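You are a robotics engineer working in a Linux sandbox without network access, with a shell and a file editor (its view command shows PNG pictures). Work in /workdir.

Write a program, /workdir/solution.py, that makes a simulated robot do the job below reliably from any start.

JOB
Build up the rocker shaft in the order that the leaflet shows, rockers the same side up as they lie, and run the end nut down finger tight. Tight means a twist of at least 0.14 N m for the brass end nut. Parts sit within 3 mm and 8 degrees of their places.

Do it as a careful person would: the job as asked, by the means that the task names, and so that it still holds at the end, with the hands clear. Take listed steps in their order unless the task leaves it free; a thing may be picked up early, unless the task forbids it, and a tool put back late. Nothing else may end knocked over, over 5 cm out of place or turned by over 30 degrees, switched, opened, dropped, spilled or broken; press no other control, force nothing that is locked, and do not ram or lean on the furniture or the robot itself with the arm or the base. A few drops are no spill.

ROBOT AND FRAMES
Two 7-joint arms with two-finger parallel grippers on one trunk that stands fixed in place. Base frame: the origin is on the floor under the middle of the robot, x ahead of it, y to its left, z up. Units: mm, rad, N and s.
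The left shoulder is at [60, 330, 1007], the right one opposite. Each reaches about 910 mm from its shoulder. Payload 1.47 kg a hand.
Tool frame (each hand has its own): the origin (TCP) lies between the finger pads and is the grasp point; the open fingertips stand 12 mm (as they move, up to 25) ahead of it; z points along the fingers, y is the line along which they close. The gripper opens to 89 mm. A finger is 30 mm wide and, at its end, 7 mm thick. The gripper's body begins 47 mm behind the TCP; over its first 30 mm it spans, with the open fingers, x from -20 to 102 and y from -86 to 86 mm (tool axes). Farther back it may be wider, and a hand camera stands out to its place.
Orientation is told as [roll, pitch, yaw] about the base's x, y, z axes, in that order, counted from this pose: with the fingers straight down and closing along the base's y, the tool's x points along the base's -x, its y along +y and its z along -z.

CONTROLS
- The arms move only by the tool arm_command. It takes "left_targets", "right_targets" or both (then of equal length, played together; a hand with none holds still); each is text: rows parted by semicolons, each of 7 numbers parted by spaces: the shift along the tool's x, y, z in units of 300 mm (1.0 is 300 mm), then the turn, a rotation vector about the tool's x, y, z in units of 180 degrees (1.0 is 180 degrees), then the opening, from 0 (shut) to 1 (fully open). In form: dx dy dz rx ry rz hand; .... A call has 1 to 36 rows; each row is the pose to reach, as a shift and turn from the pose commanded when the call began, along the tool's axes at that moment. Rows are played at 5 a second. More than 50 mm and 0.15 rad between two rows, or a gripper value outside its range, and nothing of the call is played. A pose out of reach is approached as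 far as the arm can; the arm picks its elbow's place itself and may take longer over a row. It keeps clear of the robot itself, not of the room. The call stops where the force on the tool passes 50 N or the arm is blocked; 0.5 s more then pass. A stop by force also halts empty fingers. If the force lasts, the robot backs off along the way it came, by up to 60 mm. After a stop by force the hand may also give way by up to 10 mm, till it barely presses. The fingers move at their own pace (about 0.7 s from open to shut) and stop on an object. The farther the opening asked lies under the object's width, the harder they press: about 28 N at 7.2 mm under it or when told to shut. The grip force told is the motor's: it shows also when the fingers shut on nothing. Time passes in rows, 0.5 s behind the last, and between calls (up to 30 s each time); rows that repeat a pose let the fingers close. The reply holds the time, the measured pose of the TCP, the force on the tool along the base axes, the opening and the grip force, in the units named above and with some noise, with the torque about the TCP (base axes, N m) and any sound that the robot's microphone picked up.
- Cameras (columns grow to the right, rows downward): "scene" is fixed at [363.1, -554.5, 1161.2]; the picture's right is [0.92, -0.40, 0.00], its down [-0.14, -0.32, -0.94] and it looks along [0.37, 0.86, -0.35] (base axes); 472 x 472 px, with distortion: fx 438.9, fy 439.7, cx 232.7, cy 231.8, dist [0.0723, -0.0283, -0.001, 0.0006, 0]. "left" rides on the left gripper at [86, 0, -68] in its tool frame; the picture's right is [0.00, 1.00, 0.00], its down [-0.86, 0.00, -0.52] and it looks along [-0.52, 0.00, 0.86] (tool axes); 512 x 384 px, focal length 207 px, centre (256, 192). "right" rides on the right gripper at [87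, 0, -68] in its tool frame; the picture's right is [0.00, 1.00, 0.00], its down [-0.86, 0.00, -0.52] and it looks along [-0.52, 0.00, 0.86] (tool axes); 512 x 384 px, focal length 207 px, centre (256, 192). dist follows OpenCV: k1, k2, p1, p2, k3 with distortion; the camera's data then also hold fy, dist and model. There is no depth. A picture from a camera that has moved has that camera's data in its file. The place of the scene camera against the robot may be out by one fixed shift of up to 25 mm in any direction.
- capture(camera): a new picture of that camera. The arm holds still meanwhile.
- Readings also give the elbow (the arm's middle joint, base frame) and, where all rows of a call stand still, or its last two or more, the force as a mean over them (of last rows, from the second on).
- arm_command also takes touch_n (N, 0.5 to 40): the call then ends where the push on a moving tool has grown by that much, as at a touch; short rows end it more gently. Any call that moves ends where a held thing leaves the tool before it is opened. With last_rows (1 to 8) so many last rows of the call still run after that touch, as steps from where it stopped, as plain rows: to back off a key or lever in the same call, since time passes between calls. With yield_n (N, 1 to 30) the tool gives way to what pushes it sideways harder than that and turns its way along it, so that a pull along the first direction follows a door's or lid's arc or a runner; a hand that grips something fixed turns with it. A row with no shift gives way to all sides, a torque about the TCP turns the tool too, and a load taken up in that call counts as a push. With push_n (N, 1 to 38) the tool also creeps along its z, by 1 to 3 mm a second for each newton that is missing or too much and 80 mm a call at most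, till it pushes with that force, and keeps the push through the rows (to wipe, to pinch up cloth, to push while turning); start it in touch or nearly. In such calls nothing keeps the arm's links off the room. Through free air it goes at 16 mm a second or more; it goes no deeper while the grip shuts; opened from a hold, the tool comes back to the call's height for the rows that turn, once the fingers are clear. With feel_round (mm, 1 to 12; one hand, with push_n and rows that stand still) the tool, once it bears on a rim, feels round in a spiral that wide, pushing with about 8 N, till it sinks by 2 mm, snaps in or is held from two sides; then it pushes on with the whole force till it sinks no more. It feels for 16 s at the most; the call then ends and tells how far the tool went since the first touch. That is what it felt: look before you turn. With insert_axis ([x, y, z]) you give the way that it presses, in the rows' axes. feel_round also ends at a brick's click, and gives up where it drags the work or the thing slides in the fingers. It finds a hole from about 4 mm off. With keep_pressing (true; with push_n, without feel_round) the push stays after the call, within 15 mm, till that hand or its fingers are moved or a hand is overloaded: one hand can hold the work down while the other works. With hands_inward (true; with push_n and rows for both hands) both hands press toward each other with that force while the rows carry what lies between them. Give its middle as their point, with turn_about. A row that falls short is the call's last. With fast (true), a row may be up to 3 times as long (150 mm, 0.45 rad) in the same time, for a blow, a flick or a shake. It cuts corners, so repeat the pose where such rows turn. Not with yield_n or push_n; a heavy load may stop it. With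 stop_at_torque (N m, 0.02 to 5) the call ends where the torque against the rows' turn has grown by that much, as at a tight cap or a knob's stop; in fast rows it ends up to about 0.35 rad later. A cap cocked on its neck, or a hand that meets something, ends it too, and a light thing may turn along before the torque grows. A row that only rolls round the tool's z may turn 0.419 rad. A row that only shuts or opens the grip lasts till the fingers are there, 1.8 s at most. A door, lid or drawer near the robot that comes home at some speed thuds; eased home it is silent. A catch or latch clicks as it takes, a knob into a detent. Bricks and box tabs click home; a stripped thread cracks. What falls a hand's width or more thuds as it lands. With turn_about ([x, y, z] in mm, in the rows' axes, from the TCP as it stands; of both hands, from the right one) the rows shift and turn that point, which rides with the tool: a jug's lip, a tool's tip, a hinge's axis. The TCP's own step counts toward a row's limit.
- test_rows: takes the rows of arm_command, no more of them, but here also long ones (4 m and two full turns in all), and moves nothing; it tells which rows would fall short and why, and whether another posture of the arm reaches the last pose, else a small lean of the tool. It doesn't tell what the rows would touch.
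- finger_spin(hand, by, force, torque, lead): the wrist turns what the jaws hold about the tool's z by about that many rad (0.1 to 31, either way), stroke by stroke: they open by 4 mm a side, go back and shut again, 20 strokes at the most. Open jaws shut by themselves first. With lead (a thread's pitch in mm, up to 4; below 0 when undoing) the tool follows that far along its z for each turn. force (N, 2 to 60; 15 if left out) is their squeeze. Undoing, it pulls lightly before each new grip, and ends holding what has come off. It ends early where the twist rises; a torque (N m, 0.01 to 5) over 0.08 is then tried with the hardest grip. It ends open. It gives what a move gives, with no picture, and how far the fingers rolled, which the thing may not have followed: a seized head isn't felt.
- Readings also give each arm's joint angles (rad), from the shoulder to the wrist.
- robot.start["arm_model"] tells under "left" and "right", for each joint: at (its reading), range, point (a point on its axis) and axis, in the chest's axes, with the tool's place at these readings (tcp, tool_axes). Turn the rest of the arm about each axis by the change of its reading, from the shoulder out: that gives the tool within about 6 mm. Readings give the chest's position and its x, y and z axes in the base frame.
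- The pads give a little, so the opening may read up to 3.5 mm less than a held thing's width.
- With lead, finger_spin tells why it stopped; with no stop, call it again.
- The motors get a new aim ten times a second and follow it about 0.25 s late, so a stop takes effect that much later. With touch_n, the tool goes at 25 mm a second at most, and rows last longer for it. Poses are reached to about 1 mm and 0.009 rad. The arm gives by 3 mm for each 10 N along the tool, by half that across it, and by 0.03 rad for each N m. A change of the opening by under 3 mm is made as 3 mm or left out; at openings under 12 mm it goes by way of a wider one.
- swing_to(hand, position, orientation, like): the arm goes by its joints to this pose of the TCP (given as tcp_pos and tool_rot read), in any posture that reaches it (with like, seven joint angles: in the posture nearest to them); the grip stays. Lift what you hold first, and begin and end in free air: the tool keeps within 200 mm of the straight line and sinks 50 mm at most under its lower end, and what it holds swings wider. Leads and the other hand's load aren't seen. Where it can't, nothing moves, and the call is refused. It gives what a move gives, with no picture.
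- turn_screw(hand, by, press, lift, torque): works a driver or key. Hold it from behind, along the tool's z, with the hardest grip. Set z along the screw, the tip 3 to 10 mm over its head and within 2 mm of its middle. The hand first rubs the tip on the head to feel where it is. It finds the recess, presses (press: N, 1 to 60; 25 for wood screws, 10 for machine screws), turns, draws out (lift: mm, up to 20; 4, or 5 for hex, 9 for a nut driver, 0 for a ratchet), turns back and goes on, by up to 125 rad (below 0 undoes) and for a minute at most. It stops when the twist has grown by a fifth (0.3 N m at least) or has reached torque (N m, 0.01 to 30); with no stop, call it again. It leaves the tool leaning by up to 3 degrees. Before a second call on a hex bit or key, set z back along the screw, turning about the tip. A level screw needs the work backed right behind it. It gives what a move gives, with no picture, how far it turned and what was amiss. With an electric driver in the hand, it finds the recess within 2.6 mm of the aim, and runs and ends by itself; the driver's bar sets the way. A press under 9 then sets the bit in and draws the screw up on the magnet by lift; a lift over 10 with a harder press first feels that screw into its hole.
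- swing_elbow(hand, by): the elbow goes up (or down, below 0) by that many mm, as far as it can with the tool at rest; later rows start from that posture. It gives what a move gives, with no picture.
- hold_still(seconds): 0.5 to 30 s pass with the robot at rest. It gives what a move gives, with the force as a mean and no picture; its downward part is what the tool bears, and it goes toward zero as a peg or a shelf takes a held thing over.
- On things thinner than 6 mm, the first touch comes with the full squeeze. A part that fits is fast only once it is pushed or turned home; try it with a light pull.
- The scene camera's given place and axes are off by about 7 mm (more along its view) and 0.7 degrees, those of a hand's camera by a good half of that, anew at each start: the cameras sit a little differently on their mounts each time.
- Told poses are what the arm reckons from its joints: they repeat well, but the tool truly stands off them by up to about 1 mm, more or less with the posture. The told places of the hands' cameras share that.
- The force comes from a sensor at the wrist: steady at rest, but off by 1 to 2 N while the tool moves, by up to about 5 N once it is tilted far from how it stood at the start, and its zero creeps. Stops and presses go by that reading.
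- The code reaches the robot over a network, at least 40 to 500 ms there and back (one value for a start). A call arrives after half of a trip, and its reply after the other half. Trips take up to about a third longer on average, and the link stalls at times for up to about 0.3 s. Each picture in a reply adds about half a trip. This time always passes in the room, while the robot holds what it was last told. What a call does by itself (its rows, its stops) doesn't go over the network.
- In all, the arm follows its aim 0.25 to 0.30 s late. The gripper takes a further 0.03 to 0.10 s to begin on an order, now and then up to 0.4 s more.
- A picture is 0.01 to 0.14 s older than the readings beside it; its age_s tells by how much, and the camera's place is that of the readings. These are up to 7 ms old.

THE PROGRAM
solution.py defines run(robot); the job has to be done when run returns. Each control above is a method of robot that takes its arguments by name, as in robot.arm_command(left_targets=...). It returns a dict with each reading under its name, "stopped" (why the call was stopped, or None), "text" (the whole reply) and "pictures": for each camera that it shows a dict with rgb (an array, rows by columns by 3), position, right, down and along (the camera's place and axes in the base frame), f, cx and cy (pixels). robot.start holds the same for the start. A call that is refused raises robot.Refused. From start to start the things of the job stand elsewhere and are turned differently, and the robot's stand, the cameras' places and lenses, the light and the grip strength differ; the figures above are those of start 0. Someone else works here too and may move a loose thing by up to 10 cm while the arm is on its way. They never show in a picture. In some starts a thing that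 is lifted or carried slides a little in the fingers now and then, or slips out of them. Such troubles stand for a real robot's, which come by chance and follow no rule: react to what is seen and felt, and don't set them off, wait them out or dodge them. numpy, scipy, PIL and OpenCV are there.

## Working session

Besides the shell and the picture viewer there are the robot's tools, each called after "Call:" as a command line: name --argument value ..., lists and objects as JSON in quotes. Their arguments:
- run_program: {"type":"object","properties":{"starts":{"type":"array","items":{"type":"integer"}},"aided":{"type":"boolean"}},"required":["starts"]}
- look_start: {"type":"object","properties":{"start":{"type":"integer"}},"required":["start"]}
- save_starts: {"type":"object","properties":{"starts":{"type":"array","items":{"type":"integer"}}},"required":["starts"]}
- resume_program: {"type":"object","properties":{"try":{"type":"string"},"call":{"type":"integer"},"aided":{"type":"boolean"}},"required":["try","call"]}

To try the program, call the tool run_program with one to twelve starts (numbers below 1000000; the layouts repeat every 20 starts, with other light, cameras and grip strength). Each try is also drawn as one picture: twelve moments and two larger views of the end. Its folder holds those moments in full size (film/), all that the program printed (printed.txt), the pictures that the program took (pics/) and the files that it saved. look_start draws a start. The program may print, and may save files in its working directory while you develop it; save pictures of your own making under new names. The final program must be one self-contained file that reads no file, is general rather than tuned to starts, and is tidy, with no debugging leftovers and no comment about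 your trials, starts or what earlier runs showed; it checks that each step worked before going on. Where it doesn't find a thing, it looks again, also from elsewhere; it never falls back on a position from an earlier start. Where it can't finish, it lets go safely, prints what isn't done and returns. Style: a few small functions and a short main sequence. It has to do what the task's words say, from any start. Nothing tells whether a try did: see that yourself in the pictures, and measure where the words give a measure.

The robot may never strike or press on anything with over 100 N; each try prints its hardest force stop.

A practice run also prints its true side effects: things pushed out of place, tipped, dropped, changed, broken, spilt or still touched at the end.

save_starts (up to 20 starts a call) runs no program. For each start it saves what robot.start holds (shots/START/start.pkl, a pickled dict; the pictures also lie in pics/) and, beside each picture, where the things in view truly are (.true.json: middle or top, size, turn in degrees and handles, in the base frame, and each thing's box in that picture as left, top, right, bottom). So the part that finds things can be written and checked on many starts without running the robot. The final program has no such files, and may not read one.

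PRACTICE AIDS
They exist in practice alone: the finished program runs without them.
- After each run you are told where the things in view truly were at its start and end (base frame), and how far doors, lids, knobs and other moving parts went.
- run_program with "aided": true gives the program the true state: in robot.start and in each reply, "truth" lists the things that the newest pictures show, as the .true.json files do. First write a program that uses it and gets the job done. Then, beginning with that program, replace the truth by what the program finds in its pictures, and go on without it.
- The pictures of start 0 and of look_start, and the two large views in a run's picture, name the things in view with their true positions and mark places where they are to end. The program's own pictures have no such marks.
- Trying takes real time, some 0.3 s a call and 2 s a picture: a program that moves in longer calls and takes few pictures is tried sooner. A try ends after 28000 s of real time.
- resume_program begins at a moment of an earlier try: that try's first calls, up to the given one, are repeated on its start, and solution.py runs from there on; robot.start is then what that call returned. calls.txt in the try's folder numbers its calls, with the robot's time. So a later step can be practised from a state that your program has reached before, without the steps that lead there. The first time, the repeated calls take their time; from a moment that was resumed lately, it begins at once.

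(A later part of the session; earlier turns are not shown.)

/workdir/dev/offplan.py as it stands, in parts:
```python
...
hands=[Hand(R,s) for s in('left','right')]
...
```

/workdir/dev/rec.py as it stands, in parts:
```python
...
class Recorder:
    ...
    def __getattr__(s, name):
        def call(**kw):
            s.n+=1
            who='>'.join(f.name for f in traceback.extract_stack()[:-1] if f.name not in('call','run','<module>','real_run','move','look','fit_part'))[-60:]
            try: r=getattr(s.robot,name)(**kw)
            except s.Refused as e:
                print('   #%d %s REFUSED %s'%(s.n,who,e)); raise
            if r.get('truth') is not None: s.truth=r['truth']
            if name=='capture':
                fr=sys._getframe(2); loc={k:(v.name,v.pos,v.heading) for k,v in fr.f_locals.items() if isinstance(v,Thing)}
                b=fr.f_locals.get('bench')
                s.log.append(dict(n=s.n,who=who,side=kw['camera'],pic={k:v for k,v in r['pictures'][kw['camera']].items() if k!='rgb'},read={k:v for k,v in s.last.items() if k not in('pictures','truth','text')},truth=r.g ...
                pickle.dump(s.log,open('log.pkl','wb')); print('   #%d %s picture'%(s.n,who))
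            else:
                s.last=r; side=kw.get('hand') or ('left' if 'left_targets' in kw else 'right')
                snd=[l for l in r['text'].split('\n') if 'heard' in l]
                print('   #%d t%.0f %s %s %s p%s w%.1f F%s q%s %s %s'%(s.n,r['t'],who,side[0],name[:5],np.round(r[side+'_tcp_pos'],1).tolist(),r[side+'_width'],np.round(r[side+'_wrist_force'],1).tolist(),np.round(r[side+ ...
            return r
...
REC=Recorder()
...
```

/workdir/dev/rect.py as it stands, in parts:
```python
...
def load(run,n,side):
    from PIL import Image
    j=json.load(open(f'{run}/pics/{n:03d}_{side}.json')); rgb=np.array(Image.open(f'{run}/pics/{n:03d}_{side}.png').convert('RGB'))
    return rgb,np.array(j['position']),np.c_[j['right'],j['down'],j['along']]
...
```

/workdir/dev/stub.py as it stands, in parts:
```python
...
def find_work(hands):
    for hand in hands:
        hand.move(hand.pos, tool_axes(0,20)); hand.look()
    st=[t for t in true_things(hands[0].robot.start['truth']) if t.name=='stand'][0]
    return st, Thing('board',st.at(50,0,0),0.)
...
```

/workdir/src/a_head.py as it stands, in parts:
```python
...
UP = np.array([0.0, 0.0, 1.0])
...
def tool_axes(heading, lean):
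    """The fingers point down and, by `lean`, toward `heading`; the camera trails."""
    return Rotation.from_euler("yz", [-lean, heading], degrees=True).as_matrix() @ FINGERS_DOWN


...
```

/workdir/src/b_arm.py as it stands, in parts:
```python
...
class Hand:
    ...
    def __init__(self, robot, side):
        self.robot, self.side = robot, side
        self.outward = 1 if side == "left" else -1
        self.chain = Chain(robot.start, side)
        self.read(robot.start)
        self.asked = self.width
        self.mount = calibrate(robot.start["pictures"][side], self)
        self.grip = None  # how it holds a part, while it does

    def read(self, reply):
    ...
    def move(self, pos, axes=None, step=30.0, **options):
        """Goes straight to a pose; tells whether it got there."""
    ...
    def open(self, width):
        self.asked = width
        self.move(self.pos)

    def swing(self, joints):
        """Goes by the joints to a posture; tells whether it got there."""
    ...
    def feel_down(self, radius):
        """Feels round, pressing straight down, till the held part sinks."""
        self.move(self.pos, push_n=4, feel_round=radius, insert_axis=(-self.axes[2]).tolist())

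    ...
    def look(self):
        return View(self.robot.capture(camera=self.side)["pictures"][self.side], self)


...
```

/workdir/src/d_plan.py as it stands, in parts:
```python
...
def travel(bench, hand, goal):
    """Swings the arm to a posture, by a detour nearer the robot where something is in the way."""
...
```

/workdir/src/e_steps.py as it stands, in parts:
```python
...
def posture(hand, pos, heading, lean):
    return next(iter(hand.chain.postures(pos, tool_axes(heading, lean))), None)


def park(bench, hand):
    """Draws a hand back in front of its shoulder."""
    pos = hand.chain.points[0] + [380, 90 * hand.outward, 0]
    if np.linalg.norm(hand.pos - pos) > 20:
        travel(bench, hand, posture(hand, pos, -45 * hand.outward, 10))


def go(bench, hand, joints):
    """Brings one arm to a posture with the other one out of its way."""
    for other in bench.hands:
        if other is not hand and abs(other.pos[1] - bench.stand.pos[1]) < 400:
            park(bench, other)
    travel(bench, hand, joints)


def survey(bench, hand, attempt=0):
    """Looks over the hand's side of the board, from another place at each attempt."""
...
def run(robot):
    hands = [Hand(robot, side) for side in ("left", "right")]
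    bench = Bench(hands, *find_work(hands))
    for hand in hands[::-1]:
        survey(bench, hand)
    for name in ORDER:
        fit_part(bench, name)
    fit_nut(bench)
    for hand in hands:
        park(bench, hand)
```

```bash
cd /workdir; sed -n 1,50p runs/008_start0/printed.txt | cut -c1-230; grep -n -v '^   #' runs/008_start0/printed.txt | cut -c1-1000
```

```text
   #1 t1 _run_module_as_main>_run_code>find_work l arm_c p[388.4, 251.9, 1076.2] w88.8 F[0.2, 0.0, 0.1] q[1.3, -1.0, -0.6, 2.4, -0.8, 1.4, -2.2]  
   #2 _run_module_as_main>_run_code>find_work picture
   #3 t3 _run_module_as_main>_run_code>find_work r arm_c p[386.2, -67.0, 1082.8] w88.8 F[-0.1, -0.4, 0.1] q[0.6, -0.4, 0.1, 2.2, -0.2, 1.1, -2.3]  
   #4 _run_module_as_main>_run_code>find_work picture
   #5 t9 _run_module_as_main>_run_code>survey>go>park>travel>swing l swing p[439.8, 420.3, 1006.5] w88.8 F[0.3, -0.2, 0.1] q[-0.4, -0.4, 0.0, 2.3, 0.2, 1.1, 2.0]  
   #6 t15 _run_module_as_main>_run_code>survey>go>travel>swing r swing p[659.9, -80.1, 999.7] w88.8 F[-0.1, -0.1, 0.0] q[0.4, 0.6, -0.1, 1.1, 0.1, 1.4, 1.9]  
   #7 _run_module_as_main>_run_code>survey picture
   #8 t18 _run_module_as_main>_run_code>survey>go>park>travel>swing r swing p[439.8, -419.8, 1006.5] w88.8 F[-0.3, -0.1, 0.1] q[-0.4, -0.4, 0.1, 2.3, 0.2, 1.1, 2.0]  
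   #9 t20 _run_module_as_main>_run_code>survey>go>travel>swing l swing p[660.3, 399.9, 999.8] w88.8 F[0.0, 0.1, -0.1] q[-0.1, 0.5, -0.0, 1.3, 0.1, 1.4, 1.4]  
   #10 _run_module_as_main>_run_code>survey picture
   #11 t22 _run_module_as_main>_run_code>fetch>survey>go>travel>swing l swing p[659.7, 399.5, 1000.0] w88.8 F[0.0, -0.4, 0.0] q[-0.1, 0.5, -0.0, 1.3, 0.1, 1.4, 1.4]  
   #12 _run_module_as_main>_run_code>fetch>survey picture
   #13 t24 _run_module_as_main>_run_code>fetch>pick_up>go>travel>swing l swing p[619.2, 421.6, 872.4] w88.8 F[0.6, -0.2, 0.1] q[-0.5, 0.5, 0.1, 1.8, 0.7, 1.1, 1.1]  
   #14 t26 _run_module_as_main>_run_code>fetch>pick_up>open l arm_c p[619.2, 421.7, 872.4] w42.0 F[0.5, -0.4, 0.0] q[-0.5, 0.5, 0.1, 1.8, 0.7, 1.1, 1.1]  
   #15 _run_module_as_main>_run_code>fetch>pick_up picture
   #16 t27 _run_module_as_main>_run_code>fetch>pick_up>close_on l arm_c p[618.8, 421.3, 817.4] w42.0 F[-0.2, -0.4, -0.1] q[-0.5, 0.6, 0.1, 1.8, 0.7, 1.0, 1.0]  
   #17 t30 _run_module_as_main>_run_code>fetch>pick_up>close_on l arm_c p[619.0, 422.3, 782.7] w42.0 F[-0.1, -0.2, 0.1] q[-0.5, 0.7, 0.1, 1.8, 0.8, 1.0, 0.9]  
   #18 t31 _run_module_as_main>_run_code>fetch>pick_up>close_on>open l arm_c p[618.9, 422.2, 782.6] w27.2 F[0.1, -0.7, 0.2] q[-0.5, 0.7, 0.1, 1.8, 0.8, 1.0, 0.9]  
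   #19 t33 _run_module_as_main>_run_code>fetch>pick_up l arm_c p[618.8, 421.6, 872.0] w27.2 F[0.3, -0.4, -1.0] q[-0.5, 0.5, 0.1, 1.8, 0.7, 1.1, 1.1]  
   #20 t34 _run_module_as_main>_run_code>bring_over_shaft>travel>swing l swing p[641.3, 268.4, 1056.8] w27.2 F[0.4, 0.0, -0.7] q[-0.2, 0.2, 0.1, 1.7, 0.7, 1.1, 1.6]  
   #21 t36 _run_module_as_main>_run_code>bring_over_shaft l arm_c p[682.1, 167.0, 1055.7] w27.2 F[-0.1, -0.5, -1.1] q[-0.0, 0.3, 0.1, 1.6, 0.7, 1.0, 1.7]  
   #22 t40 _run_module_as_main>_run_code>slide_on>sink l arm_c p[682.6, 166.8, 1020.6] w27.2 F[-0.1, -0.3, -1.4] q[-0.0, 0.3, 0.1, 1.6, 0.7, 0.9, 1.7]  
   #23 t49 _run_module_as_main>_run_code>slide_on>sink l arm_c p[682.6, 167.1, 809.3] w27.2 F[1.6, -1.5, -0.4] q[-0.1, 0.6, 0.2, 1.8, 0.9, 0.6, 1.3]  
   #24 t50 _run_module_as_main>_run_code>inspect>open l arm_c p[682.2, 167.6, 809.5] w41.6 F[0.2, -0.1, -0.1] q[-0.1, 0.6, 0.2, 1.8, 0.9, 0.6, 1.3]  
   #25 t52 _run_module_as_main>_run_code>inspect l arm_c p[682.2, 167.4, 848.3] w41.6 F[-0.1, -0.4, 0.1] q[-0.0, 0.6, 0.2, 1.8, 0.9, 0.7, 1.4]  
   #26 t53 _run_module_as_main>_run_code>inspect l arm_c p[676.3, 180.7, 919.0] w41.6 F[0.4, -0.5, -0.2] q[-0.1, 0.4, 0.2, 1.8, 0.8, 0.8, 1.5]  
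   #27 _run_module_as_main>_run_code>inspect picture
SEATED black rocker [([0.6, 1.0, 0.0], -1.0, 0.0)]
   #28 t55 _run_module_as_main>_run_code>back_off l arm_c p[638.7, 273.6, 919.6] w41.6 F[0.3, -0.5, 0.1] q[-0.2, 0.3, 0.1, 1.9, 0.9, 0.9, 1.3]  
   #29 t57 _run_module_as_main>_run_code>fetch>survey>go>travel>swing l swing p[659.7, 400.9, 1000.3] w41.6 F[0.2, -0.2, -0.2] q[-0.1, 0.5, -0.1, 1.3, 0.1, 1.4, 1.4]  
   #30 _run_module_as_main>_run_code>fetch>survey picture
   #31 t59 _run_module_as_main>_run_code>fetch>pick_up>go>travel>swing l swing p[619.4, 311.7, 870.6] w41.6 F[0.2, -0.3, -0.1] q[-0.3, 0.5, 0.1, 1.7, 0.7, 1.2, 1.0]  
   #32 t61 _run_module_as_main>_run_code>fetch>pick_up>open l arm_c p[619.4, 312.0, 870.8] w61.6 F[0.2, -0.4, 0.2] q[-0.3, 0.5, 0.1, 1.7, 0.7, 1.2, 1.0]  
   #33 _run_module_as_main>_run_code>fetch>pick_up picture
   #34 t62 _run_module_as_main>_run_code>fetch>pick_up>close_on l arm_c p[620.4, 311.3, 815.9] w61.6 F[-0.4, -0.3, -0.3] q[-0.3, 0.6, 0.1, 1.7, 0.7, 1.1, 0.9]  
   #35 t65 _run_module_as_main>_run_code>fetch>pick_up>close_on l arm_c p[620.3, 312.7, 781.6] w61.6 F[0.1, -0.4, -0.1] q[-0.3, 0.7, 0.1, 1.7, 0.7, 1.0, 0.9]  
   #36 t67 _run_module_as_main>_run_code>fetch>pick_up>close_on>open l arm_c p[620.1, 312.6, 781.9] w48.4 F[-0.3, -0.1, 0.1] q[-0.3, 0.7, 0.1, 1.7, 0.7, 1.0, 0.9]  
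   #37 t68 _run_module_as_main>_run_code>fetch>pick_up l arm_c p[619.6, 312.4, 871.6] w48.4 F[0.0, -0.1, -0.9] q[-0.3, 0.5, 0.1, 1.7, 0.7, 1.2, 1.0]  
   #38 t70 _run_module_as_main>_run_code>bring_over_shaft>travel>swing l swing p[676.2, 277.0, 1055.6] w48.4 F[-0.5, -0.4, -1.1] q[-0.2, 0.6, 0.1, 1.2, 0.6, 1.5, 1.4]  
   #39 t72 _run_module_as_main>_run_code>bring_over_shaft l arm_c p[676.2, 167.7, 1055.8] w48.4 F[-0.1, -0.1, -0.4] q[-0.1, 0.5, 0.2, 1.2, 0.6, 1.4, 1.5]  
   #40 t75 _run_module_as_main>_run_code>slide_on>sink l arm_c p[675.5, 167.4, 1019.5] w48.4 F[0.4, 0.2, -1.0] q[-0.1, 0.5, 0.2, 1.3, 0.6, 1.3, 1.4]  
   #41 t84 _run_module_as_main>_run_code>slide_on>sink l arm_c p[675.0, 167.7, 824.2] w48.4 F[2.8, -0.5, -0.6] q[-0.1, 0.7, 0.2, 1.6, 0.7, 1.0, 1.2]  
   #42 t85 _run_module_as_main>_run_code>inspect>open l arm_c p[674.7, 166.8, 824.3] w61.6 F[0.2, 0.0, -0.2] q[-0.1, 0.7, 0.2, 1.5, 0.7, 1.0, 1.2]  
   #43 t86 _run_module_as_main>_run_code>inspect l arm_c p[674.4, 167.0, 864.5] w61.6 F[-0.1, -0.2, 0.0] q[-0.1, 0.7, 0.2, 1.5, 0.7, 1.0, 1.2]  
   #44 t88 _run_module_as_main>_run_code>inspect l arm_c p[675.5, 183.5, 933.9] w61.6 F[0.1, -0.4, 0.2] q[-0.1, 0.6, 0.2, 1.5, 0.7, 1.2, 1.3]  
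   #45 _run_module_as_main>_run_code>inspect picture
SEATED pedestal [([-1.0, 0.2, -1.0], 1.0, 1.0)]
   #46 t90 _run_module_as_main>_run_code>back_off l arm_c p[676.9, 282.6, 932.9] w61.6 F[-0.2, -0.4, 0.1] q[-0.2, 0.6, 0.1, 1.4, 0.7, 1.3, 1.2]  
   #47 t92 n_module_as_main>_run_code>fetch>survey>go>park>travel>swing l swing p[439.7, 420.4, 1007.4] w61.6 F[0.5, -0.3, 0.5] q[-0.4, -0.4, 0.0, 2.3, 0.2, 1.1, 2.0]  
   #48 t96 _run_module_as_main>_run_code>fetch>survey>go>travel>swing r swing p[659.5, -80.7, 999.9] w88.8 F[-0.1, -0.2, -0.1] q[0.4, 0.6, -0.0, 1.1, 0.1, 1.4, 1.9]  
28:SEATED black rocker [([0.6, 1.0, 0.0], -1.0, 0.0)]
47:SEATED pedestal [([-1.0, 0.2, -1.0], 1.0, 1.0)]
68:SEATED blue rocker [([0.5, 0.0, 0.0], 0.0, 0.0)]
87:SEATED spring [([-1.0, 0.0, 0.0], 1.0, 0.0)]
108:SEATED black rocker [([0.6, 0.0, 0.0], -1.0, 0.0)]
128:SEATED pedestal [([-1.0, -0.2, -1.0], -1.0, 2.0)]
148:SEATED blue rocker [([0.5, 0.0, 0.0], 0.0, 0.0)]
167:SEATED spring [([0.0, 0.0, 0.0], 0.0, 0.0)]
188:SEATED black rocker [([0.4, -0.0, 0.0], 1.0, 0.0)]
210:SEATED pedestal [([-1.0, -0.2, -1.0], -1.0, 2.0)]
230:SEATED blue rocker [([0.4, 1.0, 0.0], 1.0, 0.0)]
249:SEATED collar [([0.0, 0.0, 0.0], 0.0, 0.0)]
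267:touch t: 523.3 | left_tcp_pos: [685.3, 160.8, 1041.0] | left_tool_rot: [0.003, 0.002, -1.04] | left_wrist_force: [1.1, -0.3, 0.4] | left_moment: [0.07, 0.06, 0.03] | left_width: 26.0 | left_finger_force: 28.2 | left_joint angles: [0.295, 0.726, -0.063, 0.789, 0.038, 1.625, 2.351] | left_elbow: [285.0, 265.0, 1191.1] | right_tcp_pos: [440.6, -419.3, 1007.0] | right_tool_rot: [0.0, -0.171, 0.784] | right_wrist_force: [-0.7, -0.1, -0.1] | right_moment: [0.02, -0.12, 0.0] | right_width: 45.2 | right_finger_force: 0.1 | right_joint angles: [-0.375, -0.354, 0.056, 2.304, 0.192, 1.121, 1.958] | right_elbow: [12.0, -308.0, 1299.9] | left joints allow a turn about the tool's z of: [5.585, -0.698] | chest position: [-0.1, 0.0, 1007.0] | chest axes: [[1.0, 0.0, 0.0], [0.0, 1.0, 0.0], [0.0, 0.0, 1.0]] | stopped in row 8 (left hand): the force on the tool changed by as much as was asked; the commanded pose now lies on the row's line, as far alon
268:   TRUTH [('blue inl', [686.0, 156.0, 986.0], -89.0, 0), ('alloy pe', [675.0, 160.0, 968.0], -89.0, 0), ('bronze t', [685.0, 160.0, 999.0], -90.0, 0), ('brass en', [685.0, 160.0, 1021.0], -90.0, 0), ('rocker s', [685.0, 160.0, 884.0], -90.0, 0)]
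270:feel t: 540.7 | left_tcp_pos: [685.1, 160.9, 1040.7] | left_tool_rot: [0.003, -0.008, -1.077] | left_wrist_force: [7.3, -2.5, -1.0] | left_mean force: [0.8, -0.4, 2.47] | left_moment: [0.07, 0.07, 0.04] | left_width: 26.0 | left_finger_force: 27.8 | left_joint angles: [0.293, 0.705, -0.065, 0.827, 0.045, 1.6, 2.311] | left_elbow: [281.0, 267.0, 1196.0] | right_tcp_pos: [440.7, -419.5, 1006.9] | right_tool_rot: [0.0, -0.171, 0.784] | right_wrist_force: [-0.7, -0.3, -0.4] | right_mean force: [-0.84, -0.19, -0.31] | right_moment: [0.04, -0.12, 0.0] | right_width: 45.2 | right_finger_force: 0.0 | right_joint angles: [-0.375, -0.354, 0.056, 2.304, 0.192, 1.121, 1.958] | right_elbow: [12.0, -308.0, 1299.9] | left joints allow a turn about the tool's z of: [5.585, -0.873] | the left tool went since the first touch: [-0.2, 0.2, -0.3] | chest position: [0.2, -0.1, 1007.0] | chest axes: [[1.0, 0.0, -0.0003], [0.0, 1.0, 0.0001], [0.0003, -0.0001,
271:   TRUTH [('blue inl', [686.0, 156.0, 986.0], -89.0, 0), ('alloy pe', [675.0, 160.0, 968.0], -89.0, 0), ('bronze t', [685.0, 160.0, 999.0], -90.0, 0), ('brass en', [685.0, 160.0, 1021.0], -92.0, 0), ('rocker s', [685.0, 160.0, 884.0], -90.0, 0)]
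273:spin t: 603.0 | left_tcp_pos: [685.8, 160.6, 1036.2] | left_tool_rot: [-0.003, 0.015, 0.906] | left_wrist_force: [0.1, -0.5, -0.1] | left_mean force: [-0.14, -0.35, -0.07] | left_moment: [0.05, -0.01, 0.03] | left_width: 39.2 | left_finger_force: 0.1 | left_joint angles: [0.093, 0.75, 0.368, 0.794, -0.232, 1.632, -1.881] | left_elbow: [292.9, 288.9, 1188.0] | right_tcp_pos: [440.4, -419.5, 1007.0] | right_tool_rot: [0.0, -0.171, 0.784] | right_wrist_force: [-0.5, -0.3, -0.8] | right_mean force: [-0.56, -0.38, -0.77] | right_moment: [0.06, -0.1, 0.02] | right_width: 45.2 | right_finger_force: 0.0 | right_joint angles: [-0.375, -0.354, 0.056, 2.304, 0.192, 1.121, 1.958] | right_elbow: [12.0, -308.0, 1299.9] | chest position: [-0.1, 0.0, 1007.0] | chest axes: [[1.0, 0.0, 0.0], [0.0, 1.0, 0.0], [0.0, 0.0, 1.0]] | fingers rolled: 20.001 | strokes: 7
274:   TRUTH [('blue inl', [686.0, 156.0, 986.0], -89.0, 0), ('alloy pe', [674.0, 160.0, 968.0], -89.0, 0), ('bronze t', [684.0, 160.0, 999.0], -90.0, 0), ('brass en', [684.0, 160.0, 1016.0], -158.0, 0), ('rocker s', [684.0, 160.0, 884.0], -90.0, 0)]
277:spin t: 665.5 | left_tcp_pos: [685.9, 160.8, 1032.4] | left_tool_rot: [-0.018, 0.01, 0.024] | left_wrist_force: [0.6, -0.7, 0.2] | left_mean force: [0.28, -0.57, -0.05] | left_moment: [0.08, 0.06, 0.03] | left_width: 39.2 | left_finger_force: 0.1 | left_joint angles: [0.047, 0.761, 0.466, 0.806, -0.297, 1.628, -2.738] | left_elbow: [295.1, 295.0, 1186.9] | right_tcp_pos: [440.4, -419.5, 1007.0] | right_tool_rot: [0.0, -0.171, 0.784] | right_wrist_force: [-0.5, -0.1, -0.7] | right_mean force: [-0.38, -0.21, -0.68] | right_moment: [0.02, -0.09, 0.0] | right_width: 45.2 | right_finger_force: 0.1 | right_joint angles: [-0.375, -0.354, 0.056, 2.304, 0.192, 1.121, 1.958] | right_elbow: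 [12.0, -308.0, 1299.9] | chest position: [-0.1, 0.0, 1007.0] | chest axes: [[1.0, 0.0, 0.0], [0.0, 1.0, 0.0], [0.0, 0.0, 1.0]] | fingers rolled: 16.581 | strokes: 6
278:   TRUTH [('blue inl', [686.0, 156.0, 986.0], -89.0, 0), ('alloy pe', [674.0, 160.0, 968.0], -89.0, 0), ('bronze t', [684.0, 160.0, 999.0], -90.0, 0), ('brass en', [684.0, 160.0, 1012.0], -29.0, 0), ('rocker s', [684.0, 160.0, 884.0], -90.0, 0)]
281:spin t: 688.0 | left_tcp_pos: [684.5, 161.2, 1032.3] | left_tool_rot: [0.009, -0.015, -3.015] | left_wrist_force: [0.7, -0.2, 0.0] | left_mean force: [0.8, -0.4, 0.08] | left_moment: [0.0, 0.07, 0.02] | left_width: 39.2 | left_finger_force: 0.1 | left_joint angles: [0.267, 0.728, -0.017, 0.808, 0.026, 1.616, 0.38] | left_elbow: [286.1, 269.0, 1190.9] | right_tcp_pos: [440.4, -419.4, 1007.0] | right_tool_rot: [0.0, -0.171, 0.784] | right_wrist_force: [-0.7, 0.0, -0.4] | right_mean force: [-0.78, -0.01, -0.44] | right_moment: [0.01, -0.12, 0.0] | right_width: 45.2 | right_finger_force: 0.0 | right_joint angles: [-0.375, -0.354, 0.056, 2.304, 0.192, 1.121, 1.958] | right_elbow: [12.0, -308.0, 1299.9] | chest position: [-0.1, 0.0, 1007.0] | chest axes: [[1.0, 0.0, 0.0], [0.0, 1.0, 0.0], [0.0, 0.0, 1.0]] | fingers rolled: 0.716 | strokes: 2 | stopped: the twist at the wrist rose to the torque asked for
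282:   TRUTH [('blue inl', [686.0, 156.0, 986.0], -89.0, 0), ('alloy pe', [674.0, 160.0, 968.0], -89.0, 0), ('bronze t', [684.0, 160.0, 999.0], -90.0, 0), ('brass en', [684.0, 160.0, 1012.0], -83.0, 0), ('rocker s', [684.0, 160.0, 884.0], -90.0, 0)]
285:spin t: 699.9 | left_tcp_pos: [684.4, 161.1, 1032.4] | left_tool_rot: [0.007, -0.016, -3.068] | left_wrist_force: [0.5, -0.7, -0.2] | left_mean force: [0.5, -0.64, -0.26] | left_moment: [0.07, 0.03, 0.02] | left_width: 39.2 | left_finger_force: 0.0 | left_joint angles: [0.264, 0.733, -0.01, 0.799, 0.019, 1.623, 0.33] | left_elbow: [286.9, 268.8, 1189.9] | right_tcp_pos: [440.4, -419.4, 1007.0] | right_tool_rot: [0.0, -0.171, 0.784] | right_wrist_force: [-0.9, -0.2, -0.4] | right_mean force: [-0.83, -0.07, -0.51] | right_moment: [0.04, -0.14, 0.0] | right_width: 45.2 | right_finger_force: 0.1 | right_joint angles: [-0.375, -0.354, 0.056, 2.304, 0.192, 1.121, 1.958] | right_elbow: [12.0, -308.0, 1299.9] | chest position: [-0.1, 0.0, 1007.0] | chest axes: [[1.0, 0.0, 0.0], [0.0, 1.0, 0.0], [0.0, 0.0, 1.0]] | fingers rolled: 0.035 | strokes: 2 | stopped: the twist at the wrist rose to the torque asked for
286:   TRUTH [('blue inl', [686.0, 156.0, 986.0], -89.0, 0), ('alloy pe', [674.0, 160.0, 968.0], -89.0, 0), ('bronze t', [684.0, 160.0, 999.0], -90.0, 0), ('brass en', [684.0, 160.0, 1012.0], -87.0, 0), ('rocker s', [684.0, 160.0, 884.0], -90.0, 0)]
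293:end t 708.0                                                                                                                                                                                                                                                                                                                                                                                                                                                                                                                                                                                                                                                                                                                                                                                                                                                                                                                                                                                                                         
```

View /workdir/runs/008_start0/film.png

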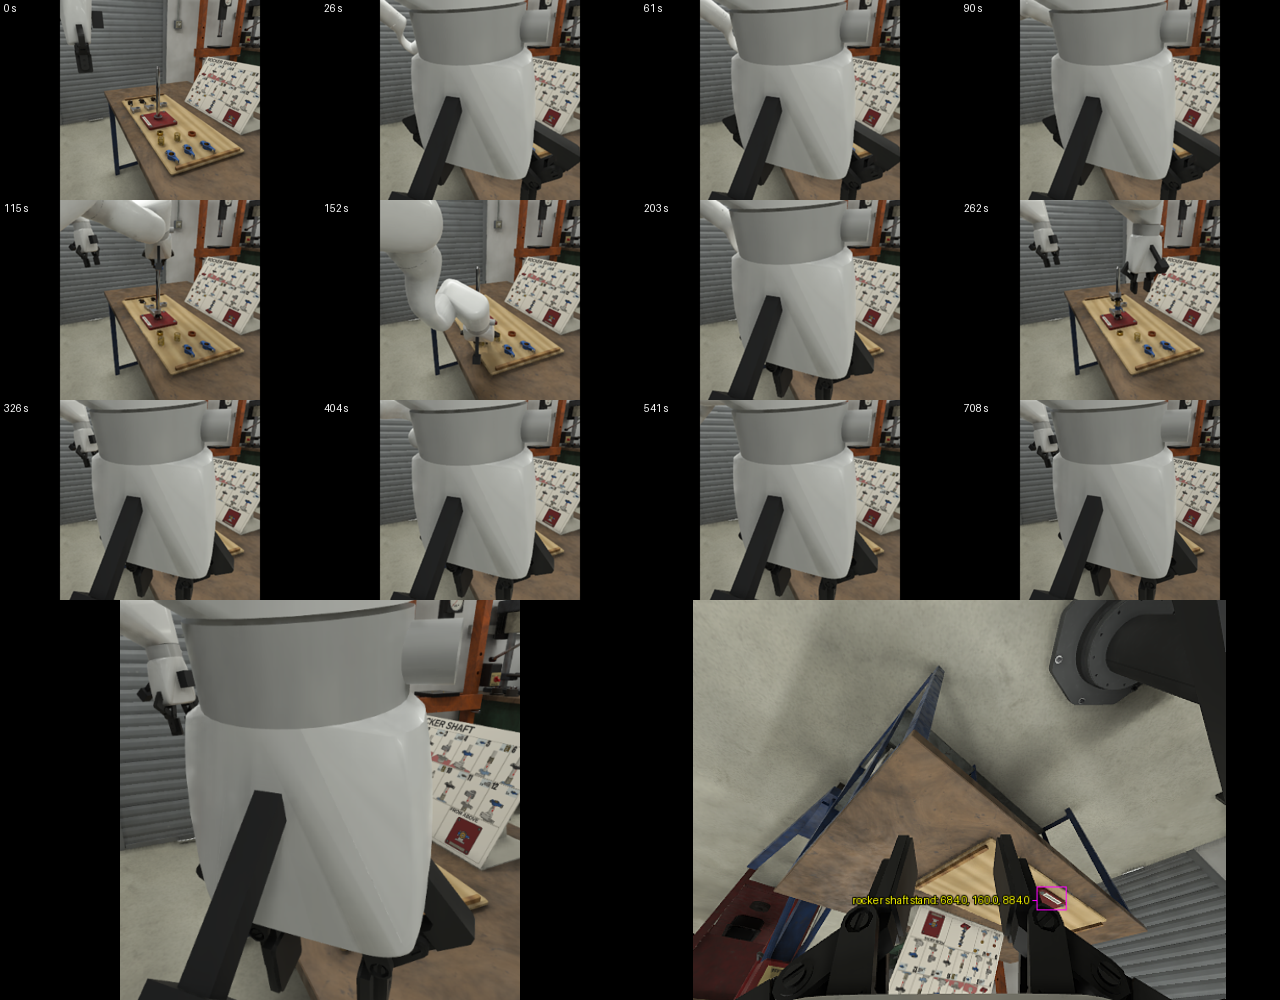

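```bash
cd /workdir; grep -v '^   #' runs/008_start3/printed.txt | sed -E 's/left_tool_rot.*left_wrist_force/F/; s/left_joint.*chest axes[^|]*//; s/ +$//' | cut -c1-420; grep -h 'feel_down' runs/008_start*/printed.txt | cut -c1-330 | sed 's/_run_module_as_main>_run_code>//'; python -c "
import pickle
for i in range(20):
    s=pickle.load(open(f'shots/{i}/start.pkl','rb')); print(i,[round(x) for x in s['pictures']['scene']['position']],[round(x) for x in s['left_tcp_pos']],[round(x) for x in s['right_tcp_pos']],end=' | ')
"; ls runs/008_start0/pics/*.png | tail -7
```

```text
SEATED black rocker [([0.6, 0.0, 0.0], -1.0, 0.0)]
SEATED pedestal [([-1.0, -1.0, -1.0], 0.0, 2.0)]
SEATED blue rocker [([1.7, 0.0, 0.0], -2.0, 0.0)]
SEATED spring [([1.0, -1.0, 0.0], 0.0, 0.0)]
SEATED black rocker [([0.5, 0.0, 0.0], 0.0, 0.0)]
SEATED pedestal [([-1.0, 0.0, -1.0], 0.0, 2.0)]
SEATED blue rocker [([0.6, 1.0, 0.0], -1.0, 0.0)]
SEATED spring [([0.0, -1.0, 0.0], 0.0, 0.0)]
SEATED black rocker [([1.6, 0.0, 0.0], -1.0, 0.0)]
SEATED pedestal [([-1.0, 0.0, -1.0], 0.0, 2.0)]
SEATED blue rocker [([1.5, 0.0, 0.0], 0.0, 0.0)]
SEATED collar [([0.0, 0.0, 0.0], 0.0, 0.0)]
touch t: 442.6 | left_tcp_pos: [685.2, 159.8, 1041.6] | F: [-0.6, 0.5, 0.4] | left_moment: [-0.05, -0.06, 0.01] | left_width: 26.0 | left_finger_force: 21.5 | | stopped in row 8 (left hand): the force on the tool changed by as much as was asked; the commanded pose now lies on the row's line, as far
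   TRUTH [('blue inl', [687.0, 155.0, 986.0], -90.0, 0), ('alloy pe', [676.0, 160.0, 968.0], -90.0, 0), ('bronze t', [685.0, 160.0, 999.0], -90.0, 0), ('brass en', [685.0, 160.0, 1021.0], -90.0, 0), ('rocker s', [685.0, 160.0, 884.0], -90.0, 0)]
feel t: 446.1 | left_tcp_pos: [685.2, 159.8, 1041.6] | F: [0.8, 0.2, 1.4] | left_mean force: [-0.88, 1.56, 3.23] | left_moment: [-0.06, -0.01, 0.01] | left_width: 26.0 | left_finger_force: 21.7 | | stop
   TRUTH [('blue inl', [687.0, 155.0, 986.0], -90.0, 0), ('alloy pe', [676.0, 160.0, 968.0], -90.0, 0), ('bronze t', [685.0, 160.0, 999.0], -90.0, 0), ('brass en', [685.0, 160.0, 1021.0], -90.0, 0), ('rocker s', [685.0, 160.0, 884.0], -90.0, 0)]
spin t: 509.3 | left_tcp_pos: [685.1, 159.7, 1035.8] | F: [-0.3, 0.0, 0.5] | left_mean force: [-0.3, 0.08, 0.51] | left_moment: [0.0, -0.01, 0.01] | left_width: 39.2 | left_finger_force: 0.0 | | fingers rolled: 20.001 | strokes: 7
   TRUTH [('blue inl', [687.0, 155.0, 986.0], -90.0, 0), ('alloy pe', [676.0, 160.0, 968.0], -90.0, 0), ('bronze t', [685.0, 160.0, 999.0], -90.0, 0), ('brass en', [685.0, 160.0, 1016.0], -157.0, 0), ('rocker s', [685.0, 160.0, 884.0], -90.0, 0)]
spin t: 570.0 | left_tcp_pos: [684.6, 159.6, 1031.9] | F: [0.0, 0.1, 0.8] | left_mean force: [-0.17, 0.11, 0.77] | left_moment: [-0.01, 0.02, 0.0] | left_width: 39.6 | left_finger_force: 0.0 | | fingers rolled: 16.581 | strokes: 6
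   TRUTH [('blue inl', [687.0, 155.0, 986.0], -90.0, 0), ('alloy pe', [676.0, 160.0, 968.0], -90.0, 0), ('bronze t', [685.0, 160.0, 999.0], -90.0, 0), ('brass en', [685.0, 160.0, 1012.0], -28.0, 0), ('rocker s', [685.0, 160.0, 884.0], -90.0, 0)]
spin t: 591.9 | left_tcp_pos: [684.9, 159.7, 1031.7] | F: [-0.3, -0.1, 0.9] | left_mean force: [-0.28, -0.09, 0.83] | left_moment: [0.0, -0.02, 0.0] | left_width: 39.2 | left_finger_force: 0.0 | | fingers rolled: 0.698 | strokes: 2 | stopped: the twist at the wrist rose to the torque asked for
   TRUTH [('blue inl', [687.0, 155.0, 986.0], -90.0, 0), ('alloy pe', [676.0, 160.0, 968.0], -90.0, 0), ('bronze t', [685.0, 160.0, 999.0], -90.0, 0), ('brass en', [685.0, 160.0, 1012.0], -85.0, 0), ('rocker s', [685.0, 160.0, 884.0], -90.0, 0)]
spin t: 604.0 | left_tcp_pos: [684.9, 159.8, 1031.7] | F: [-0.2, 0.1, 0.8] | left_mean force: [-0.23, -0.08, 0.76] | left_moment: [-0.01, 0.0, 0.0] | left_width: 39.6 | left_finger_force: 0.0 | | fingers rolled: 0.017 | strokes: 2 | stopped: the twist at the wrist rose to the torque asked for
   TRUTH [('blue inl', [687.0, 155.0, 986.0], -90.0, 0), ('alloy pe', [676.0, 160.0, 968.0], -90.0, 0), ('bronze t', [685.0, 160.0, 999.0], -90.0, 0), ('brass en', [685.0, 160.0, 1012.0], -87.0, 0), ('rocker s', [685.0, 160.0, 884.0], -90.0, 0)]
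end t 610.4
   #60 t128 slide_on>feel_down r arm_c p[683.0, 154.0, 974.7] w27.2 F[1.6, 2.5, 0.0] q[0.5, 0.8, 0.1, 1.1, 0.5, 0.7, 2.2]  
   #117 t246 slide_on>feel_down l arm_c p[676.0, 167.0, 991.1] w48.4 F[-2.2, -1.7, -0.2] q[-0.1, 0.5, 0.2, 1.4, 0.6, 1.3, 1.4]  
   #174 t360 slide_on>feel_down l arm_c p[682.2, 166.9, 979.7] w27.2 F[3.8, -1.6, -0.2] q[-0.0, 0.4, 0.1, 1.7, 0.8, 0.9, 1.6]  
   #196 t403 slide_on>feel_down l arm_c p[676.4, 160.3, 987.1] w29.2 F[1.0, -0.9, 0.8] q[0.3, 0.2, -0.1, 2.0, -0.6, 0.3, -2.4] stopped in row 1 (left hand): it sank and bears again, or is held from two sides; the commanded pose is now the measured one 
   #215 t459 slide_on>feel_down r arm_c p[683.3, 155.6, 1008.6] w27.2 F[-1.7, -3.8, 3.3] q[0.6, 0.8, 0.0, 1.1, 0.5, 0.8, 2.3]  
   #233 t490 slide_on>feel_down r arm_c p[681.6, 153.5, 1024.4] w30.8 F[-0.4, 0.5, 0.3] q[0.6, 0.7, 0.1, 1.2, 0.4, 0.7, 2.5] stopped in row 1 (right hand): it sank and bears again, or is held from two sides; the commanded pose is now the measured one 
   #255 t541 fit_nut>nut_test>feel_down l arm_c p[685.1, 160.9, 1040.7] w26.0 F[7.3, -2.5, -1.0] q[0.3, 0.7, -0.1, 0.8, 0.0, 1.6, 2.3]  
   #41 t82 slide_on>feel_down l arm_c p[675.9, 166.2, 953.3] w48.4 F[0.0, 0.0, -0.1] q[-0.1, 0.6, 0.2, 1.5, 0.7, 1.2, 1.3]  
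   #79 t162 slide_on>feel_down r arm_c p[682.8, 155.7, 953.3] w24.8 F[-0.9, 1.2, 0.2] q[0.6, 0.8, 0.0, 1.2, 0.5, 0.6, 2.4]  
   #253 t446 fit_nut>nut_test>feel_down l arm_c p[685.2, 159.8, 1041.6] w26.0 F[0.8, 0.2, 1.4] q[0.3, 0.7, -0.1, 0.8, 0.0, 1.6, 2.3] stopped in row 1 (left hand): it sank and bears again, or is held from two sides; the commanded pose is now the measured one 
0 [363, -554, 1161] [389, 252, 1076] [386, -67, 1083] | 1 [278, 839, 1199] [482, 323, 1015] [384, -76, 1123] | 2 [197, 774, 1110] [397, 318, 1121] [452, -96, 1051] | 3 [573, -998, 1183] [457, 308, 1042] [401, -540, 1060] | 4 [-135, 982, 1277] [402, 303, 1035] [511, -91, 1038] | 5 [225, 1405, 1373] [293, 656, 1042] [380, -94, 1105] | 6 [490, 1522, 1245] [293, 656, 1058] [383, -80, 1063] | 7 [328, -955, 1158] [360, 291, 1096] [402, -540, 1074] | 8 [191, -910, 1119] [425, 324, 1017] [401, -540, 1112] | 9 [-5, 1098, 1159] [378, 268, 1113] [443, -134, 1035] | 10 [500, 1508, 1260] [294, 655, 1028] [450, -107, 1046] | 11 [232, -924, 1359] [294, 655, 1064] [448, -118, 1046] | 12 [146, -473, 1191] [368, 280, 1080] [521, -61, 1026] | 13 [281, 828, 1195] [423, 302, 1059] [380, -94, 1086] | 14 [189, 1046, 1223] [293, 656, 1059] [443, -132, 1064] | 15 [474, -1010, 1129] [392, 245, 1067] [401, -540, 1107] | 16 [339, -611, 1144] [386, 255, 1104] [446, -121, 1023] | 17 [489, 935, 1152] [428, 319, 1018] [377, -104, 1073] | 18 [25, 1409, 1153] [293, 655, 1119] [379, -97, 1110] | 19 [7, -830, 1187] [293, 656, 1060] [401, -539, 1066] | runs/008_start0/pics/286_left.png
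runs/008_start0/pics/295_left.png
runs/008_start0/pics/301_left.png
runs/008_start0/pics/304_left.png
runs/008_start0/pics/306_left.png
runs/008_start0/pics/308_left.png
runs/008_start0/pics/313_left.png
```

```bash
cd /workdir; python - <<'EOF'
s=open('src/e_steps.py').read()
s=s.replace('''    pos = hand.chain.points[0] + [380, 90 * hand.outward, 0]
    if np.linalg.norm(hand.pos - pos) > 20:
        travel(bench, hand, posture(hand, pos, -45 * hand.outward, 10))
''','''    if np.linalg.norm(hand.pos - hand.rest) > 20:
        travel(bench, hand, posture(hand, hand.rest, -40 * hand.outward, 30))
''')
s=s.replace('''        if other is not hand and abs(other.pos[1] - bench.stand.pos[1]) < 400:''','''        if other is not hand:''')
s=s.replace("""    for hand in hands[::-1]:
        survey(bench, hand)
""","""    for hand in hands[::-1]:
        for k in (2,1,0): survey(bench, hand,k)
""")
open('src/e_steps.py','w').write(s)
s=open('src/b_arm.py').read()
s=s.replace('''        self.read(robot.start)
''','''        self.rest = self.chain.points[0] + [360, -30 * self.outward, 30]
        self.read(robot.start)
''')
open('src/b_arm.py','w').write(s)
s=open('dev/stub.py').read()
s=s.replace("hand.move(hand.pos, tool_axes(0,20)); hand.look()","hand.swing(posture(hand, hand.rest, -40 * hand.outward, 30))\n    for hand in hands: hand.look()")
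open('dev/stub.py','w').write(s)
s=open('dev/rec.py').read()
s=s.replace("'look','fit_part')","'look','fit_part','_run_module_as_main','_run_code')")
open('dev/rec.py','w').write(s)
EOF
cat > dev/nut1.py <<'EOF'
def nut_test(bench, hand, seat):
    def show(r,tag):
        print(tag, hand.pos, hand.force, r['stopped'], [l for l in r['text'].split('\n') if 'rolled' in l or 'first touch' in l])
        print('   TRUTH',[(t['name'][:8],t['centre'],t['yaw'],t['tilt']) for t in REC.truth if t['centre'][2]>1005 or 'stand' in t['name']])
    hand.look(); p0=hand.pos.copy(); ax=hand.axes
    for off in (4,3,2,1,0):
        hand.move(p0+[off*.7,off*.7,0],ax); hand.move(p0+[off*.7,off*.7,-25], ax, step=1.5, touch_n=3); show(REC.last,'touch %d'%off)
        hand.move(hand.pos,ax,push_n=4); show(REC.last,'push')
        hand.move(hand.pos+6*UP)
    k=int(REC.start['pictures']['scene']['position'][0])%4
    off=[1,2,3,2][k]
    hand.move(p0+[-off*.7,off*.7,0],ax); hand.move(p0+[-off*.7,off*.7,-25], ax, step=1.5, touch_n=3); show(REC.last,'touch %d'%off)
    if k>=2: hand.feel_down(3); show(REC.last,'feel')
    r=hand.read(hand.robot.finger_spin(hand=hand.side,by=8,force=20,torque=0.2,lead=1.5)); show(r,'spin')
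    hand.look()
    hand.grip=None
    hand.open(50); hand.move(hand.pos+25*UP); hand.move(hand.pos+[-100,20,0]); hand.look()
EOF
cat src/a_head.py src/b_arm.py dev/stub.py src/d_plan.py src/e_steps.py dev/nut1.py dev/rec.py > solution.py; python dev/offplan.py | grep -v swing | head -3
python dev/mont.py v/b.png 3 1 180 runs/008_start0/pics/{286,295,301,308,313}_left.png $(ls runs/008_start0/pics/*.png | sed -n '4,10p')
```

```text
black rocker [621. 415. 752.] ('left', -68, 14) 0.1 s
   look True 0.7 s
pedestal [629. 305. 752.] ('left', -90, 14) 0.0 s
```

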